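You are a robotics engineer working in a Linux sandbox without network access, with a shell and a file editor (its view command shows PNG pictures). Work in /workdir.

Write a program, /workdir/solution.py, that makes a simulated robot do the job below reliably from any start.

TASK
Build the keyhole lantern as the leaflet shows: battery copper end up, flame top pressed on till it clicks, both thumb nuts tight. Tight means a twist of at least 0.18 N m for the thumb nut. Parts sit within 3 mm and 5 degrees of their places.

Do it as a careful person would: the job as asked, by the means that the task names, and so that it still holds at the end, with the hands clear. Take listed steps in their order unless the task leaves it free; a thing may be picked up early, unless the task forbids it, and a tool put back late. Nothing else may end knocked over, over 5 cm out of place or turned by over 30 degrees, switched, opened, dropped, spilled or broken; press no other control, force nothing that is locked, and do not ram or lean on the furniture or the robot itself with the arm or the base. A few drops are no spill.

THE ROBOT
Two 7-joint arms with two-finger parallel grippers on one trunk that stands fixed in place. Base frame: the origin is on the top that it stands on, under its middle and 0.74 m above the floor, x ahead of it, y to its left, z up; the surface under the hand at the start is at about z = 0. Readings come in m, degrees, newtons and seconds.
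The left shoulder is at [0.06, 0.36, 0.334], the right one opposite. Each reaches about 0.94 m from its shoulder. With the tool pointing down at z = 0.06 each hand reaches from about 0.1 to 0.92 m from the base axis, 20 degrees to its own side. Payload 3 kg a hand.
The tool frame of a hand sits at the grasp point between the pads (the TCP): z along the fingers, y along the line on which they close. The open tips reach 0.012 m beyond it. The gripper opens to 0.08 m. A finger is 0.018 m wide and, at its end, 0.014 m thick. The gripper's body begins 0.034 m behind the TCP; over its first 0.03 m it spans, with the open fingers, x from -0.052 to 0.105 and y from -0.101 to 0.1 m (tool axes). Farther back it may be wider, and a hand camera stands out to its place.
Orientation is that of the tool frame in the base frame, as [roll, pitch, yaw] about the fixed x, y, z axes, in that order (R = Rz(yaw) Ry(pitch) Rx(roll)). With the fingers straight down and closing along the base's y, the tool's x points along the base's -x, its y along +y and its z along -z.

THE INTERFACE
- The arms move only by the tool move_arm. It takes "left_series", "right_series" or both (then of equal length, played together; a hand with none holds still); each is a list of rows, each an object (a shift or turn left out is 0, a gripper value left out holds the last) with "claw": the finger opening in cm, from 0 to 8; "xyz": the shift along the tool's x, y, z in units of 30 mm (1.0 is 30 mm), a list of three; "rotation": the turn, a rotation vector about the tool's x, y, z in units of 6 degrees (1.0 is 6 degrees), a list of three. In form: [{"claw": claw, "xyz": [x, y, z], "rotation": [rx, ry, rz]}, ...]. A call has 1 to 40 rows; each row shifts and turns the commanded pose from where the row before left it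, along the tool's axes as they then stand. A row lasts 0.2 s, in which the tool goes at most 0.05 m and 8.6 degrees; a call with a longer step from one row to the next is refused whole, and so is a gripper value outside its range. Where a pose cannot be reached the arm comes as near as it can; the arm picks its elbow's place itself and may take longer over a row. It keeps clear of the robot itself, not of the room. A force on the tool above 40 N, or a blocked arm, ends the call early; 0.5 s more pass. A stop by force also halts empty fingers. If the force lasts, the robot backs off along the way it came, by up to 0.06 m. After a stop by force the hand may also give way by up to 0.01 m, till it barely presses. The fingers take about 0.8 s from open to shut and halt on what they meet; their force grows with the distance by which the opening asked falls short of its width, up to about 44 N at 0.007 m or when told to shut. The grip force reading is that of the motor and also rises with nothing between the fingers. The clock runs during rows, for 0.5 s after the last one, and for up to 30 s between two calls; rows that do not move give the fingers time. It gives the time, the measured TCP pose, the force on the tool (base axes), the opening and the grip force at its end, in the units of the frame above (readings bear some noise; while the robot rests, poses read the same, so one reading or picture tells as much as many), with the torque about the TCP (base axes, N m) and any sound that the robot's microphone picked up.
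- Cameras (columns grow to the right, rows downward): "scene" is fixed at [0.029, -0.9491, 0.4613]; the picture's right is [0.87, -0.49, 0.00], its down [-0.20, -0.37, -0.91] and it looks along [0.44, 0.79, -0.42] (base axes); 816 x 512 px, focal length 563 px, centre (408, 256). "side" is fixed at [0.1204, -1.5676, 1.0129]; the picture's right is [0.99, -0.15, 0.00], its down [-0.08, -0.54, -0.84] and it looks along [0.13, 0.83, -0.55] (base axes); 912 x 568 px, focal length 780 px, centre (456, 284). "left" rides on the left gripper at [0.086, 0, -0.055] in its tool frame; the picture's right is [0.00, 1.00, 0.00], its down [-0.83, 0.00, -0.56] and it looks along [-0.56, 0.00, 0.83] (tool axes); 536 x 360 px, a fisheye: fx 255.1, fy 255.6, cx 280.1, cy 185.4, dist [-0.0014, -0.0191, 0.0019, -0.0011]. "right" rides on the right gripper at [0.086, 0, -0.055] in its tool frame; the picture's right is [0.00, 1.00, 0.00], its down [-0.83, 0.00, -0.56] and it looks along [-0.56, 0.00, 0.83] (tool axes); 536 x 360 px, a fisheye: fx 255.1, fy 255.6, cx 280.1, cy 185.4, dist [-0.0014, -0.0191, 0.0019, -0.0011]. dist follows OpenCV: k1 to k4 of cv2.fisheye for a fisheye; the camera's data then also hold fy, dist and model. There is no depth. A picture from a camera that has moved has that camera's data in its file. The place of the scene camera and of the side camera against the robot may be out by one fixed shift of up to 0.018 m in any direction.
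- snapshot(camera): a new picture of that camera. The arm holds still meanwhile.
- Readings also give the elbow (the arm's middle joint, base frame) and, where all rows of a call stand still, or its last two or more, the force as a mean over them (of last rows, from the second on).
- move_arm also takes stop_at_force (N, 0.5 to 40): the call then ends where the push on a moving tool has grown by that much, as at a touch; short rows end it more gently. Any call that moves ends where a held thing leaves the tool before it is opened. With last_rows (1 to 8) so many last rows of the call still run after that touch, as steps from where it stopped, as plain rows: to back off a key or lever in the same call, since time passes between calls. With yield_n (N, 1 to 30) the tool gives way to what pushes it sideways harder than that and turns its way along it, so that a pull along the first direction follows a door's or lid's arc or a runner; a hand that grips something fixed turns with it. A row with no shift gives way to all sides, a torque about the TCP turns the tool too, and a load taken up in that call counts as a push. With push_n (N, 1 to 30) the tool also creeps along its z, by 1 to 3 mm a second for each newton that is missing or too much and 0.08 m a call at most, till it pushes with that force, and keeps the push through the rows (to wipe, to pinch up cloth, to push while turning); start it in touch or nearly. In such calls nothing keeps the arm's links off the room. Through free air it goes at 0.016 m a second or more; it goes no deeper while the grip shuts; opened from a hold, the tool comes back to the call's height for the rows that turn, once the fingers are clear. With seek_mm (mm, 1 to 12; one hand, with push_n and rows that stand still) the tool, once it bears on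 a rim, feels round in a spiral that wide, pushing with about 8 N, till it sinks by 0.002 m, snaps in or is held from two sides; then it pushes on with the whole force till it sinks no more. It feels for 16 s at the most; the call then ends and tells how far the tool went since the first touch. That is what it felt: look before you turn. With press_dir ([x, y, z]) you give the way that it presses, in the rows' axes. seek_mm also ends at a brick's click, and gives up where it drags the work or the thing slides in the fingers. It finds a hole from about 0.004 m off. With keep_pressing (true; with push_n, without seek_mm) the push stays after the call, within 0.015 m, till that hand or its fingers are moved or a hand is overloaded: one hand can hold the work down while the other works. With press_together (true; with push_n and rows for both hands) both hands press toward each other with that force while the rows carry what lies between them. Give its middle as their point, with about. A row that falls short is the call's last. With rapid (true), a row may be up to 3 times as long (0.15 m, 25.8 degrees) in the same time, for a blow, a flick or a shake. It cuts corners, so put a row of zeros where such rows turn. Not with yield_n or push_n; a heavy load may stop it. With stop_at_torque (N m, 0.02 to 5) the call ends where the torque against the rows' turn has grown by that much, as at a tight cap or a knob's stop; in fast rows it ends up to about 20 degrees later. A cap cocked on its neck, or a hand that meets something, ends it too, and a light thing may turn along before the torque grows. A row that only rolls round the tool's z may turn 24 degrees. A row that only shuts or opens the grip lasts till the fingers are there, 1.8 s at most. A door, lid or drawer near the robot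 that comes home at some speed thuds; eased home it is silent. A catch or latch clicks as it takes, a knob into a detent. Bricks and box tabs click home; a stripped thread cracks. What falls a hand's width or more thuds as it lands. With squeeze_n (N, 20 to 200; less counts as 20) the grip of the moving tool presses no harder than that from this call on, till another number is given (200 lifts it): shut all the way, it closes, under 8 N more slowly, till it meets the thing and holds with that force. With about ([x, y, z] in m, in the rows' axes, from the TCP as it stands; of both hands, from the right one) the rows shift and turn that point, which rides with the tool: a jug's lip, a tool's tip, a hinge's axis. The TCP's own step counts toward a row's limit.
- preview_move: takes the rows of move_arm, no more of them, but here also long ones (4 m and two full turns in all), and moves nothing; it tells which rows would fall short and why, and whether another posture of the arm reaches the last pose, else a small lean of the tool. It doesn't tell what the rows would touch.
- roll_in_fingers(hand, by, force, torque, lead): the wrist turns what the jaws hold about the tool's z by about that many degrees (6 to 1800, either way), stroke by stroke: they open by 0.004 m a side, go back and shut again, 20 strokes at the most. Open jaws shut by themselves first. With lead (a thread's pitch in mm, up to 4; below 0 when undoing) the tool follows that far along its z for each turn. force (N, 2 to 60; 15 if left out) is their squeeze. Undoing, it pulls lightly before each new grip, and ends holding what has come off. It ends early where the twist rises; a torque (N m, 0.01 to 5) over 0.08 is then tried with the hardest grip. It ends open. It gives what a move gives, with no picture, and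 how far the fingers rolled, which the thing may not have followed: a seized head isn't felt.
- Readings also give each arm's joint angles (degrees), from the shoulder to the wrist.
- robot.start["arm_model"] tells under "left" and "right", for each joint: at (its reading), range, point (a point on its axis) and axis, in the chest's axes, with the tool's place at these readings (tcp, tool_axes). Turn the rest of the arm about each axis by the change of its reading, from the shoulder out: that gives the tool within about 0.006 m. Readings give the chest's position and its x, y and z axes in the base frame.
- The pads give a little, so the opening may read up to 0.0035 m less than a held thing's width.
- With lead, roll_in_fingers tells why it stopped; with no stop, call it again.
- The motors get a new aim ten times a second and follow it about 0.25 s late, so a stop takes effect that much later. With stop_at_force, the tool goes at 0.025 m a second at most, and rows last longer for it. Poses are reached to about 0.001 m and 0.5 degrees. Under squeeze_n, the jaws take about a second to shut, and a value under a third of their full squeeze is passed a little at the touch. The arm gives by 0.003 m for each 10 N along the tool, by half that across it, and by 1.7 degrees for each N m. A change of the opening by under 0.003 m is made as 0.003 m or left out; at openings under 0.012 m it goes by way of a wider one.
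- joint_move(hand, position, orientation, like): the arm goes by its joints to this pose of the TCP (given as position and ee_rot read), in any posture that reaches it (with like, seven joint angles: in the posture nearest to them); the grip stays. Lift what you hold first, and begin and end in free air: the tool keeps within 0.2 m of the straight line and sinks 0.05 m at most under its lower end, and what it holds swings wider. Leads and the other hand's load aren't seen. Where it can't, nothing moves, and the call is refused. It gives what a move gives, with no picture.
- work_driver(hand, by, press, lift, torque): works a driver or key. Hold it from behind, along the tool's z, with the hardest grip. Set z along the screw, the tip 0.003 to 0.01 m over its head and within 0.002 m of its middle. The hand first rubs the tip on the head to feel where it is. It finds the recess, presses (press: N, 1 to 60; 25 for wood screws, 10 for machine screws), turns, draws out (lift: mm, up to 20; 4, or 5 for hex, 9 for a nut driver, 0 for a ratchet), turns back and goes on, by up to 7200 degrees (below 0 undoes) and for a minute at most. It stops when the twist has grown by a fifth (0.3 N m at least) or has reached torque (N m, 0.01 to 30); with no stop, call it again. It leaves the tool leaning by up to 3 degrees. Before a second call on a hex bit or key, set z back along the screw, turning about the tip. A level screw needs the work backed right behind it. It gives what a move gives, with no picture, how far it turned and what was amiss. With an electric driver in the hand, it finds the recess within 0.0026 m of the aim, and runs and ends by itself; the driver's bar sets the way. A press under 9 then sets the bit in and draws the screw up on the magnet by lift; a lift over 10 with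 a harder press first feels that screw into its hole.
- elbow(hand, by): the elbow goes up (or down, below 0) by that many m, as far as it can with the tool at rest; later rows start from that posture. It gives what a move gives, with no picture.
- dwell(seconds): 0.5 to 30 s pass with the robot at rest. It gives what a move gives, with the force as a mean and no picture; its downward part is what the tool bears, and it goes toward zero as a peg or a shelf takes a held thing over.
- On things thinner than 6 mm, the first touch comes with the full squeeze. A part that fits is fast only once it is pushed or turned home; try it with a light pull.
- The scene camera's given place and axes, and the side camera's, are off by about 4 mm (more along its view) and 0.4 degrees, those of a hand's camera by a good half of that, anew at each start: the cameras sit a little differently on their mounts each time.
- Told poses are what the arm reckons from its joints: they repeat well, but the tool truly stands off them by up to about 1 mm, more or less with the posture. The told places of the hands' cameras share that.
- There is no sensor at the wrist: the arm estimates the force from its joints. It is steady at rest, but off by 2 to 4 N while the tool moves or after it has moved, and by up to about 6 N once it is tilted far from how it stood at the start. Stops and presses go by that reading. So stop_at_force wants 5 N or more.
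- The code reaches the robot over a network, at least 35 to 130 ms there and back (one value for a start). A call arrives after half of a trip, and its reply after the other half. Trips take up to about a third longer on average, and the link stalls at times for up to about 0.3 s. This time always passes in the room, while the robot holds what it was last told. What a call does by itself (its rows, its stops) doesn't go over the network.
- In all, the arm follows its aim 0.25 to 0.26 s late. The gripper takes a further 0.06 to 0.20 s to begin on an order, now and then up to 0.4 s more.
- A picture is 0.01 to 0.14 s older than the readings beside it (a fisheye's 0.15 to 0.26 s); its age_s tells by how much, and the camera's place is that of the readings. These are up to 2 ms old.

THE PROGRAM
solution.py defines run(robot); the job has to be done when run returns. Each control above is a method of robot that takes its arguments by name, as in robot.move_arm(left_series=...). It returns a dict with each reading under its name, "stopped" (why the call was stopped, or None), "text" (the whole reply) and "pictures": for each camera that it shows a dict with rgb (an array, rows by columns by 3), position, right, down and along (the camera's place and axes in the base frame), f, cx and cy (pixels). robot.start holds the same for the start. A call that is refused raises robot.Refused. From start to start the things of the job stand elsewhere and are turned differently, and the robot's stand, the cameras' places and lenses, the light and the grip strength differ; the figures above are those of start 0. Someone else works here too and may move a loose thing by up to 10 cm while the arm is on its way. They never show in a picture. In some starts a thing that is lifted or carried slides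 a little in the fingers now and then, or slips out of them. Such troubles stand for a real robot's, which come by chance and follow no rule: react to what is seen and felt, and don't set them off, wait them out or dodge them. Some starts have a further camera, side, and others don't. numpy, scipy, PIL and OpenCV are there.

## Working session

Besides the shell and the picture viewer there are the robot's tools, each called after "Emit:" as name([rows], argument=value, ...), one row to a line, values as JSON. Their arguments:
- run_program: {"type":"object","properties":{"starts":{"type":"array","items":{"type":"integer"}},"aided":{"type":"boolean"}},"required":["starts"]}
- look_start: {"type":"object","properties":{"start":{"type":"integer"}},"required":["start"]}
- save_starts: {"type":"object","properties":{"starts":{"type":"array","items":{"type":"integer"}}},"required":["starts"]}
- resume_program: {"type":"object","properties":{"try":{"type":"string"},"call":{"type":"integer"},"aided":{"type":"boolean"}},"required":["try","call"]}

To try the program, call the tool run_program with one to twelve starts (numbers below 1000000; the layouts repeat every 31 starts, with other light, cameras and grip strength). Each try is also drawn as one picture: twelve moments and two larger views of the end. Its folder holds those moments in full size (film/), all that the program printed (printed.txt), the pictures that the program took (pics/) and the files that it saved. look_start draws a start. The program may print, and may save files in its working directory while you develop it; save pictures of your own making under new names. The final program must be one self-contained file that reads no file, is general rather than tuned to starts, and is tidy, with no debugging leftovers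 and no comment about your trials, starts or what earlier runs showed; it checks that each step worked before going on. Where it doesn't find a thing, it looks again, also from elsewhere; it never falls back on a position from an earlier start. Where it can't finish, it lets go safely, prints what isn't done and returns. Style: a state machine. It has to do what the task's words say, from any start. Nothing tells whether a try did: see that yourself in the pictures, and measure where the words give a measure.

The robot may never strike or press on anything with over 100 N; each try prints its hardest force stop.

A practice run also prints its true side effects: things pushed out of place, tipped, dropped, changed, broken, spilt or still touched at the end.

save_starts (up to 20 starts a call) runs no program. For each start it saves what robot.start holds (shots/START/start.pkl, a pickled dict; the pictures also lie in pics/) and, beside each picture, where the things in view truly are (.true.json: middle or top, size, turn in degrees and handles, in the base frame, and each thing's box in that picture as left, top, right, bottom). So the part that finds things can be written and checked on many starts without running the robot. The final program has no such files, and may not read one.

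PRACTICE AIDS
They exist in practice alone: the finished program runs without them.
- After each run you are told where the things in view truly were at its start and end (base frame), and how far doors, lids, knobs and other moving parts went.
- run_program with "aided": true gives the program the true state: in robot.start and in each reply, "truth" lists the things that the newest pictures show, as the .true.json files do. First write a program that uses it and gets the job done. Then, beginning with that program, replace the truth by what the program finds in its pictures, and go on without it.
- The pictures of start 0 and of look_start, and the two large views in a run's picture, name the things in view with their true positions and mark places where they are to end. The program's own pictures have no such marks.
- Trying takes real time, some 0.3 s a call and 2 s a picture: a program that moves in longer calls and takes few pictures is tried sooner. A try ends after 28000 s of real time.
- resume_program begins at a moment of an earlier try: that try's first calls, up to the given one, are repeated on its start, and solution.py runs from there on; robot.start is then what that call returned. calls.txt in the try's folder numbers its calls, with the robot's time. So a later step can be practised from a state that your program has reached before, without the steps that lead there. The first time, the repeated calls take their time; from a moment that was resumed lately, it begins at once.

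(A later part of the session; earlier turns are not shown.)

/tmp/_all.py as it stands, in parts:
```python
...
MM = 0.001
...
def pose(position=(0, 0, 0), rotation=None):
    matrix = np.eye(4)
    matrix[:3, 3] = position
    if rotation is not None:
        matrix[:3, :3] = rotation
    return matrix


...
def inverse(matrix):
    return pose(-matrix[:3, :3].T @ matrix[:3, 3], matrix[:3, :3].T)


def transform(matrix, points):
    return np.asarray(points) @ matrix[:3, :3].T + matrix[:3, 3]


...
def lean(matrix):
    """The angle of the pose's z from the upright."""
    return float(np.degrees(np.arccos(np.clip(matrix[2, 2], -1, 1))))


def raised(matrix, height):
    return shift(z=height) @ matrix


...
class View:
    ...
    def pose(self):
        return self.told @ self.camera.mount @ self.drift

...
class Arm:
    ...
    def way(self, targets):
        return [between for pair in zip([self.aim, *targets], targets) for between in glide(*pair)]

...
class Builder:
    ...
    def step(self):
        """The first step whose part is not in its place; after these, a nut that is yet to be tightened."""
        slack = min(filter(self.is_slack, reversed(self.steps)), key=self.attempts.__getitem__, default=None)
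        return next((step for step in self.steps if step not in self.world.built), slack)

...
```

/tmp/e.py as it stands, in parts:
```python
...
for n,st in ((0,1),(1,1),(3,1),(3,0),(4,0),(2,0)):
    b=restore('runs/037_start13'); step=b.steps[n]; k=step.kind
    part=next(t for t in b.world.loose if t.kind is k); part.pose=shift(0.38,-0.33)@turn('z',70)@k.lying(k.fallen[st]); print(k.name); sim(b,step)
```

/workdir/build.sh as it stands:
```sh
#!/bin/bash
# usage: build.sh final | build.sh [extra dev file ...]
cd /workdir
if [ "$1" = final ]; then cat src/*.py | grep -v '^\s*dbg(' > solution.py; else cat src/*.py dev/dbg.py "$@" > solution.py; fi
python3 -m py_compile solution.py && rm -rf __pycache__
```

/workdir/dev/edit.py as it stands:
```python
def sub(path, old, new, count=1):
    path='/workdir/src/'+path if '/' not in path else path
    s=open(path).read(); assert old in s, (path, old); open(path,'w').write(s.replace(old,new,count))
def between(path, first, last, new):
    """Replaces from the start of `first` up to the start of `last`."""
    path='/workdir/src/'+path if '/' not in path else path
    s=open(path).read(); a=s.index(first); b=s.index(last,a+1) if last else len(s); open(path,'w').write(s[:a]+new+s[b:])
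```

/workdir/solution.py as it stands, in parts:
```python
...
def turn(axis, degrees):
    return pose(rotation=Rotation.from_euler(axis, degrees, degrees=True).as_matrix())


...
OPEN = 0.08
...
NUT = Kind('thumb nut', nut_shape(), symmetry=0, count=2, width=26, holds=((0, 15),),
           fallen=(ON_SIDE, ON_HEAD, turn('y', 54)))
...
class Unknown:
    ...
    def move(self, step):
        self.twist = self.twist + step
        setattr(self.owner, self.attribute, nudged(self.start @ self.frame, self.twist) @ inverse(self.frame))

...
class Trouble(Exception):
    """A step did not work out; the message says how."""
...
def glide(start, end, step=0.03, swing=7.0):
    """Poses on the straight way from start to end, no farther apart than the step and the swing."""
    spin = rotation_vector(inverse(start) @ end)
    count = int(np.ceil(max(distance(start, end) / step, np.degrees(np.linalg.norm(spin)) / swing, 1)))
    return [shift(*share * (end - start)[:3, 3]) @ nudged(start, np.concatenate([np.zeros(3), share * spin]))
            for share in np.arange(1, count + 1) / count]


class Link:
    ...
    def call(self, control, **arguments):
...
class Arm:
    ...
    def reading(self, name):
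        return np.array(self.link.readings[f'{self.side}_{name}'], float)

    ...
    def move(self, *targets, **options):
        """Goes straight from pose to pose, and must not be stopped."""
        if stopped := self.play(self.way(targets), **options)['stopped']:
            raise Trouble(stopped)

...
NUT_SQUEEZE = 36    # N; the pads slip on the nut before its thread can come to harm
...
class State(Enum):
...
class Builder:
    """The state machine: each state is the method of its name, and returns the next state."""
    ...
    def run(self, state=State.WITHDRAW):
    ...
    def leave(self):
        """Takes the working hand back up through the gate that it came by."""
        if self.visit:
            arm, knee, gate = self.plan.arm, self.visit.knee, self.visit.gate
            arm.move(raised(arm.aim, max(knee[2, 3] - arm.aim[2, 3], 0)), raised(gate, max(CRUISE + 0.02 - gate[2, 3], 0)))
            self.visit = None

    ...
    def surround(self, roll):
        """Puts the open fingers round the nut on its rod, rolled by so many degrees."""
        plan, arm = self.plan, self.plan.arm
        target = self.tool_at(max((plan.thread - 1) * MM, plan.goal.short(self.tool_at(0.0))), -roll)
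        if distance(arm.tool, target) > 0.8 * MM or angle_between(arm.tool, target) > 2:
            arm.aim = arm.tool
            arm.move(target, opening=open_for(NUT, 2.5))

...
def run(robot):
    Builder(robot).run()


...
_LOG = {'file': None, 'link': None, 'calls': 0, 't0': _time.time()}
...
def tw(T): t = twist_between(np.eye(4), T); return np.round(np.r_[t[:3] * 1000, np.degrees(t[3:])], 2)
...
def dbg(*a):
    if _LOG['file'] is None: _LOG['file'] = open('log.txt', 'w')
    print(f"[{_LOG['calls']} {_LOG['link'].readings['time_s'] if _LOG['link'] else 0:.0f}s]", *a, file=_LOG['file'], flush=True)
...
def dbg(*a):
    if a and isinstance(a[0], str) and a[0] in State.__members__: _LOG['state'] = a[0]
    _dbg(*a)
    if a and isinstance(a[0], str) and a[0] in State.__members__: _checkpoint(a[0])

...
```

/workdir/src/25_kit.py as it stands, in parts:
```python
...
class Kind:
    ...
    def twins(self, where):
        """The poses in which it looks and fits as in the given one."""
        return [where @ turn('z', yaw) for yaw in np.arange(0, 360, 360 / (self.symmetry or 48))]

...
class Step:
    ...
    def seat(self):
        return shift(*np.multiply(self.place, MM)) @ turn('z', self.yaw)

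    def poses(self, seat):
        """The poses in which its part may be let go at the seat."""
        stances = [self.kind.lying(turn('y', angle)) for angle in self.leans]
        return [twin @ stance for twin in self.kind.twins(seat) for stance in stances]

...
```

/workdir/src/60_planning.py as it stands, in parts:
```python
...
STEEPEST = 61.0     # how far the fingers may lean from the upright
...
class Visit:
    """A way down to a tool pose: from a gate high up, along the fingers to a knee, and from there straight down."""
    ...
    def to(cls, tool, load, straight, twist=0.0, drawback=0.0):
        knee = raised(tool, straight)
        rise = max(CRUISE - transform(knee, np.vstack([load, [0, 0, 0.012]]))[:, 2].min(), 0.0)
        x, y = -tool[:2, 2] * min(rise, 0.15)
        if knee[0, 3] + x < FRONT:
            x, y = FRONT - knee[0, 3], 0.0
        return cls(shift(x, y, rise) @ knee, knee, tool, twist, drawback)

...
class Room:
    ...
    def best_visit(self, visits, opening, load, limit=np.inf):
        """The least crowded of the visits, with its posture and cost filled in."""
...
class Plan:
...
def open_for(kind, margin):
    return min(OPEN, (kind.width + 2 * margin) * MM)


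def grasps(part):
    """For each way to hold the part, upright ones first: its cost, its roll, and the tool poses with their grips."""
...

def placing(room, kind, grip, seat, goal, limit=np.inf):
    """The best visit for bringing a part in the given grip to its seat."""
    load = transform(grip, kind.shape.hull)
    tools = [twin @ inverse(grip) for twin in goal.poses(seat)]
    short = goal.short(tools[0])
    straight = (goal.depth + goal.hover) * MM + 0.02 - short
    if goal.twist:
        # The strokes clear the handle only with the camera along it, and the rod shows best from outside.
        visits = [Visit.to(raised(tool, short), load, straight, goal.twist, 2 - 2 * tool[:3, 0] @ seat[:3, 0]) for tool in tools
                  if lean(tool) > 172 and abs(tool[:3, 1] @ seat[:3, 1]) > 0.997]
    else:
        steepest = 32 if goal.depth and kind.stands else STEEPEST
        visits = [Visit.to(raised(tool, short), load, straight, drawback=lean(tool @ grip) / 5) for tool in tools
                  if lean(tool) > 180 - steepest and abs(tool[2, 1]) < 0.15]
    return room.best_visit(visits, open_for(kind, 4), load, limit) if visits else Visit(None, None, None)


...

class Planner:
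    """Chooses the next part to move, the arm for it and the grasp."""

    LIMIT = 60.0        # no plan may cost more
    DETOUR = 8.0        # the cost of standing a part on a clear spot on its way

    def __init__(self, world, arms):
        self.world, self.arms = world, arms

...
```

```bash
cd /workdir && python3 - <<'E'
exec(open('dev/edit.py').read())
P='60_planning.py'
between(P,"def placing(","class Planner:",'''def put_downs(kind, grip, seat, goal):
    """The visits that would bring a part in the given grip to its seat."""
    load = transform(grip, kind.shape.hull)
    tools = goal.poses(seat) @ inverse(grip)
    short = goal.short(tools[0])
    straight = (goal.depth + goal.hover) * MM + 0.02 - short
    if goal.twist:
        # The strokes clear the handle only with the camera along it, and the rod shows best from outside.
        return [Visit.to(raised(tool, short), load, straight, goal.twist, 2 - 2 * tool[:3, 0] @ seat[:3, 0]) for tool in tools
                if lean(tool) > 172 and abs(tool[:3, 1] @ seat[:3, 1]) > 0.997]
    steepest = 32 if goal.depth and kind.stands else STEEPEST
    return [Visit.to(raised(tool, short), load, straight, drawback=lean(tool @ grip) / 5) for tool in tools
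            if lean(tool) > 180 - steepest and abs(tool[2, 1]) < 0.15]


def placing(room, kind, grip, seat, goal, limit=np.inf):
    """The best of the put-downs."""
    visits = [visit for visit in put_downs(kind, grip, seat, goal) if visit.drawback < limit]
    return room.best_visit(visits, open_for(kind, 4), transform(grip, kind.shape.hull), limit) if visits else Visit(None, None, None)


def cheapest_plan(rooms, part, goal, seat, limit):
    """The best plan under the limit for taking the part to the seat; with no goal, only for taking it up."""
    best, kind, ways = None, part.kind, []
    for awkward, roll, options in grasps(part):
        if awkward < limit:
            drawbacks = [visit.drawback for visit in put_downs(kind, options[0][1], seat, goal)] if goal else [0.0]
            ways.append((awkward + min(drawbacks, default=np.inf), awkward, roll, options))
    for (least, awkward, roll, options), room in itertools.product(sorted(ways, key=lambda way: way[0]), rooms):
        if least > limit or np.linalg.norm(part.pose[:3, 3] - room.chain.shoulder) > 0.92:
            continue
        tool, grip = options[0]
        load = transform(grip, kind.shape.hull)
        visits = [Visit.to(option, load, max(0.06, tool[2, 3] + 0.03 - part.pose[2, 3] * kind.stands)) for option, _ in options]
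        pick = room.best_visit(visits, open_for(kind, 6), load, limit - least)
        cost = awkward + pick.cost
        grip = next(grip for tool, grip in options if tool is pick.tool)
        if goal and cost < limit:
            cost += placing(room, kind, grip, seat, goal, limit - cost).cost
        if cost < limit:
            best, limit = Plan(room.arm, part, inverse(grip) @ roll, grip, pick, goal, seat, cost), cost
    return best


''')
sub('25_kit.py',"        return [twin @ stance for twin in self.kind.twins(seat) for stance in stances]","        return np.array([twin @ stance for twin in self.kind.twins(seat) for stance in stances])")
sub('/tmp/e.py',"; k=step.kind\n","; k=step.kind\n    for s in b.steps[:n]:\n        t=next(t for t in b.world.loose if t.kind is s.kind); t.pose=b.world.seat(s); b.world.loose.remove(t); b.world.built[s]=t\n")
E
python3 /tmp/e.py
```

```text
037_start1
  thumb nut 180->105 left pick 45 (4.5) place 30 (21.8) total 31.4 hold [-0.  0. -0.] at [ 0.347 -0.184  0.017] 9s
  thumb nut 90->15 right pick 45 (1.2) place 30 (4.2) total 10.5 hold [-4. -0. 15.] at [ 0.342 -0.181  0.002] 5s
  thumb nut 0->0 left pick 0 (0.5) place 0 (0.4) total 1.0 hold [-0. -0. 15.] at [0.324 0.154 0.175] 1s
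037_start8
  thumb nut 180->105 right pick 45 (0.5) place 30 (21.8) total 27.3 hold [-0. -0. -0.] at [ 0.517 -0.487  0.017] 8s
  thumb nut 90->45 right pick 37 (1.5) place 8 (9.3) total 17.8 hold [-4.  0. 15.] at [ 0.515 -0.478  0.005] 6s
  thumb nut 54->0 right pick 17 (1.5) place 38 (1.4) total 6.4 hold [ 2. -0. 16.] at [ 0.52 -0.48  0.  ] 4s
  thumb nut 0->0 right pick 0 (0.3) place 0 (4.2) total 4.6 hold [-0.  0. 15.] at [0.292 0.027 0.175] 1s
037_start13
  thumb nut 180->105 left pick 45 (0.5) place 30 (21.7) total 27.3 hold [-0. -0. -0.] at [ 0.348 -0.199  0.017] 12s
  thumb nut 90->15 left pick 22 (2.2) place 53 (4.1) total 17.6 hold [ 3. -0. 15.] at [ 0.361 -0.139  0.004] 5s
  thumb nut 0->0 left pick 0 (0.3) place 0 (1.2) total 1.5 hold [-0. -0. 15.] at [0.355 0.26  0.175] 2s
dish
  dish 180->97 right pick 45 (0.5) place 38 (20.2) total 25.8 hold [-0.  0. -1.] at [ 0.44  -0.387  0.031] 15s
  dish 90->0 left pick 38 (1.1) place 52 (1.4) total 9.4 hold [ 3. -0. 17.] at [ 0.5   -0.36   0.002] 11s
  dish 0->0 right pick 8 (0.4) place 7 (5.0) total 5.5 hold [ 0. -0. 19.] at [0.342 0.183 0.018] 8s
candle body
  candle body 180->105 right pick 45 (2.5) place 30 (22.2) total 29.7 hold [ 0. -0. 25.] at [ 0.38  -0.36   0.028] 44s
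  candle body 90->7 right pick 45 (0.5) place 38 (2.5) total 8.1 hold [-3.  0. 32.] at [ 0.38  -0.363  0.002] 8s
  candle body 0->0 right pick 8 (0.5) place 7 (0.7) total 1.3 hold [ 0. -0. 33.] at [0.342 0.183 0.022] 7s
flame top
  flame top 130->75 left pick 17 (0.6) place 38 (15.4) total 17.3 hold [ 2. -0. 15.] at [ 0.45  -0.343  0.017] 11s
  flame top 90->15 right pick 45 (0.5) place 30 (3.4) total 8.9 hold [-3.  0. 16.] at [ 0.403 -0.304  0.005] 9s
  flame top 0->0 right pick 0 (0.7) place 0 (0.4) total 1.1 hold [-0. -0. 16.] at [0.342 0.183 0.064] 6s
flame top
  flame top 90->15 right pick 45 (0.5) place 30 (4.7) total 10.2 hold [-3.  0. 16.] at [ 0.383 -0.344  0.005] 10s
  flame top 0->0 right pick 8 (0.7) place 7 (0.5) total 1.4 hold [ 0.  0. 17.] at [0.342 0.183 0.064] 6s
amber tube
  amber tube 90->0 left pick 45 (0.9) place 45 (1.5) total 7.5 hold [-3.  0. 84.] at [ 0.38 -0.36  0.  ] 5s
  amber tube 0->0 right pick 8 (0.6) place 8 (0.2) total 0.9 hold [ 0.  0. 85.] at [0.342 0.183 0.028] 5s
battery
  battery 90->0 right pick 45 (0.5) place 45 (0.7) total 6.3 hold [-9. -0. 46.] at [ 0.38 -0.36  0.  ] 5s
  battery 0->0 right pick 8 (0.5) place 7 (1.5) total 2.1 hold [ 0. -0. 47.] at [0.342 0.183 0.032] 8s
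```

```bash
cd /workdir && python3 - <<'E'
exec(open('dev/edit.py').read())
P='60_planning.py'
sub(P,'''    return [Visit.to(raised(tool, short), load, straight, drawback=lean(tool @ grip) / 5) for tool in tools
            if lean(tool) > 180 - steepest and abs(tool[2, 1]) < 0.15]
''','''    tools = [tool for tool in tools if lean(tool) > 180 - steepest and abs(tool[2, 1]) < 0.15]
    return [Visit.to(raised(tool, short), load, straight, drawback=np.interp(lean(tool @ grip), (0, 20, 30, 180), (0, 2, 13, 28)))
            for tool in tools]
''')
E
for d in runs/037_start*; do echo $d $(stat -c %y $d/solution.py $d/log.txt $d/film.png $(ls -tr $d/pics/* | sed -n '1p;$p') | cut -c12-16); done
cat > dev/x_fall.py <<'E'
def harness(robot, names, drops, seed=0, heights=(0.0, 0.1)):
    b = Builder(robot); b.steps[:] = [s for s in b.steps if s.kind.name in names]
    rng = np.random.default_rng(seed); left = Counter(drops); leave = Builder.leave
    def dropping(self):
        p = self.plan
        if _LOG['state'] == 'GRASP' and p.origin is not None and lean(p.origin) < 10 and left[p.part.kind.name] > 0:
            left[p.part.kind.name] -= 1
            way = glide(self.visit.knee, self.visit.gate, 0.01); at = way[min(int(rng.uniform(*heights) / 0.01), len(way) - 1)]
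            p.arm.move(self.visit.knee, at)
            p.arm.move(at @ turn('y', rng.uniform(-14, 14) * p.part.kind.stands))
            p.arm.grip(OPEN); raise Trouble('DROPPED ON PURPOSE')
        leave(self)
    Builder.leave = dropping
    tighten = Builder.tighten
    def testing(self):
        arm = self.plan.arm
        if self.plan.misses in (0, 2, 4):
            for grip in (open_for(NUT, 2.5), 0) * 2:
                self.surround(-25); arm.roll(50, grip, squeeze_n=NUT_SQUEEZE); a = arm.reading('ft_torque')[2], tw(inverse(arm.aim) @ arm.tool)[5]
                self.link.call('dwell', seconds=1); c = arm.reading('ft_torque')[2], tw(inverse(arm.aim) @ arm.tool)[5]
                arm.grip(open_for(NUT, 2.5), squeeze_n=200); self.link.call('dwell', seconds=0.5); d = arm.reading('ft_torque')[2], tw(inverse(arm.aim) @ arm.tool)[5]
                dbg('   TEST', 'dry' if grip else 'grip', *np.round([a, c, d], 3))
        if self.plan.misses == 4:
            self.fastened.add(self.plan.goal); return State.RELEASE
        state = tighten(self)
        if state is State.RELEASE: self.plan.misses = 4; return State.TIGHTEN
        return state
    Builder.tighten = testing
    b.run()
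E
cat > dev/mk.py <<'E'
"""usage: mk.py harness.py 'START: expr' ... builds a solution that runs expr (with robot) at that start (<31)."""
import sys,pickle,subprocess
out=open(sys.argv[1]).read()+'\ndef run(robot):\n    here = np.array(robot.start["left_position"])\n'
for a in sys.argv[2:]:
    s,e=a.split(':',1); p=pickle.load(open(f'/workdir/shots/{int(s)}/start.pkl','rb'))['left_position']
    out+=f'    if np.abs(here - {list(map(float,p))}).max() < 0.002: return {e.strip()}\n'
open('/tmp/_h.py','w').write(out); subprocess.run(['bash','/workdir/build.sh','/tmp/_h.py'])
E
S="['dish','candle body','battery','flame top','amber tube']"
python3 dev/mk.py dev/x_fall.py "6: harness(robot,['thumb nut'],{'thumb nut':2},1)" "2: harness(robot,['thumb nut'],{'thumb nut':3},2)" "14: harness(robot,['thumb nut'],{'thumb nut':3},3)" "3: harness(robot,$S,$S,4)" "16: harness(robot,$S,$S,5)"; tail -7 solution.py | cut -c1-150
```

```text
runs/037_start1 02:10 02:51 00:00 00:00 00:00
runs/037_start10 02:09 02:50 00:00 00:00 00:00
runs/037_start12 02:10 02:51 00:00 00:00 00:00
runs/037_start13 02:10 02:49 00:00 00:00 00:00
runs/037_start14 02:09 02:54 00:00 00:00 00:00
runs/037_start15 02:09 02:52 00:00 00:00 00:00
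runs/037_start16 02:10 02:47 00:00 00:00 00:00
runs/037_start17 02:10 02:50 00:00 00:00 00:00
runs/037_start2 02:10 02:48 00:00 00:00 00:00
runs/037_start4 02:09 02:50 00:00 00:00 00:00
runs/037_start6 02:09 05:03 00:00 00:00 00:00
runs/037_start8 02:09 02:54 00:00 00:00 00:00
def run(robot):
    here = np.array(robot.start["left_position"])
    if np.abs(here - [0.5495, 0.2018, 0.3298]).max() < 0.002: return harness(robot,['thumb nut'],{'thumb nut':2},1)
    if np.abs(here - [0.4216, 0.4265, 0.3437]).max() < 0.002: return harness(robot,['thumb nut'],{'thumb nut':3},2)
    if np.abs(here - [0.6037, 0.2097, 0.3021]).max() < 0.002: return harness(robot,['thumb nut'],{'thumb nut':3},3)
    if np.abs(here - [0.3243, 0.4006, 0.3225]).max() < 0.002: return harness(robot,['dish','candle body','battery','flame top','amber tube'],['dish','
    if np.abs(here - [0.5166, 0.2842, 0.2682]).max() < 0.002: return harness(robot,['dish','candle body','battery','flame top','amber tube'],['dish','
```

```bash
cd /workdir && S="['dish','candle body','battery','flame top','amber tube']"
python3 dev/mk.py dev/x_fall.py "6: harness(robot,['thumb nut'],{'thumb nut':2},1)" "2: harness(robot,['thumb nut'],{'thumb nut':3},2)" "14: harness(robot,['thumb nut'],{'thumb nut':3},3)" "3: harness(robot,$S,$S,4)" "16: harness(robot,$S,$S,5)" "18: harness(robot,$S,$S,6)" "19: harness(robot,['post'],{'post':3},7,(0,0.02))" "20: harness(robot,['post','panel'],{'panel':3},8,(0,0.02))" "21: harness(robot,[k.name for k in LOOSE_KINDS],{'roof':1,'handle':2},9)" "22: harness(robot,$S,$S,10,(0.08,0.2))" "23: harness(robot,['thumb nut'],{'thumb nut':3},11,(0.08,0.2))"
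```

```text
(no output)
```

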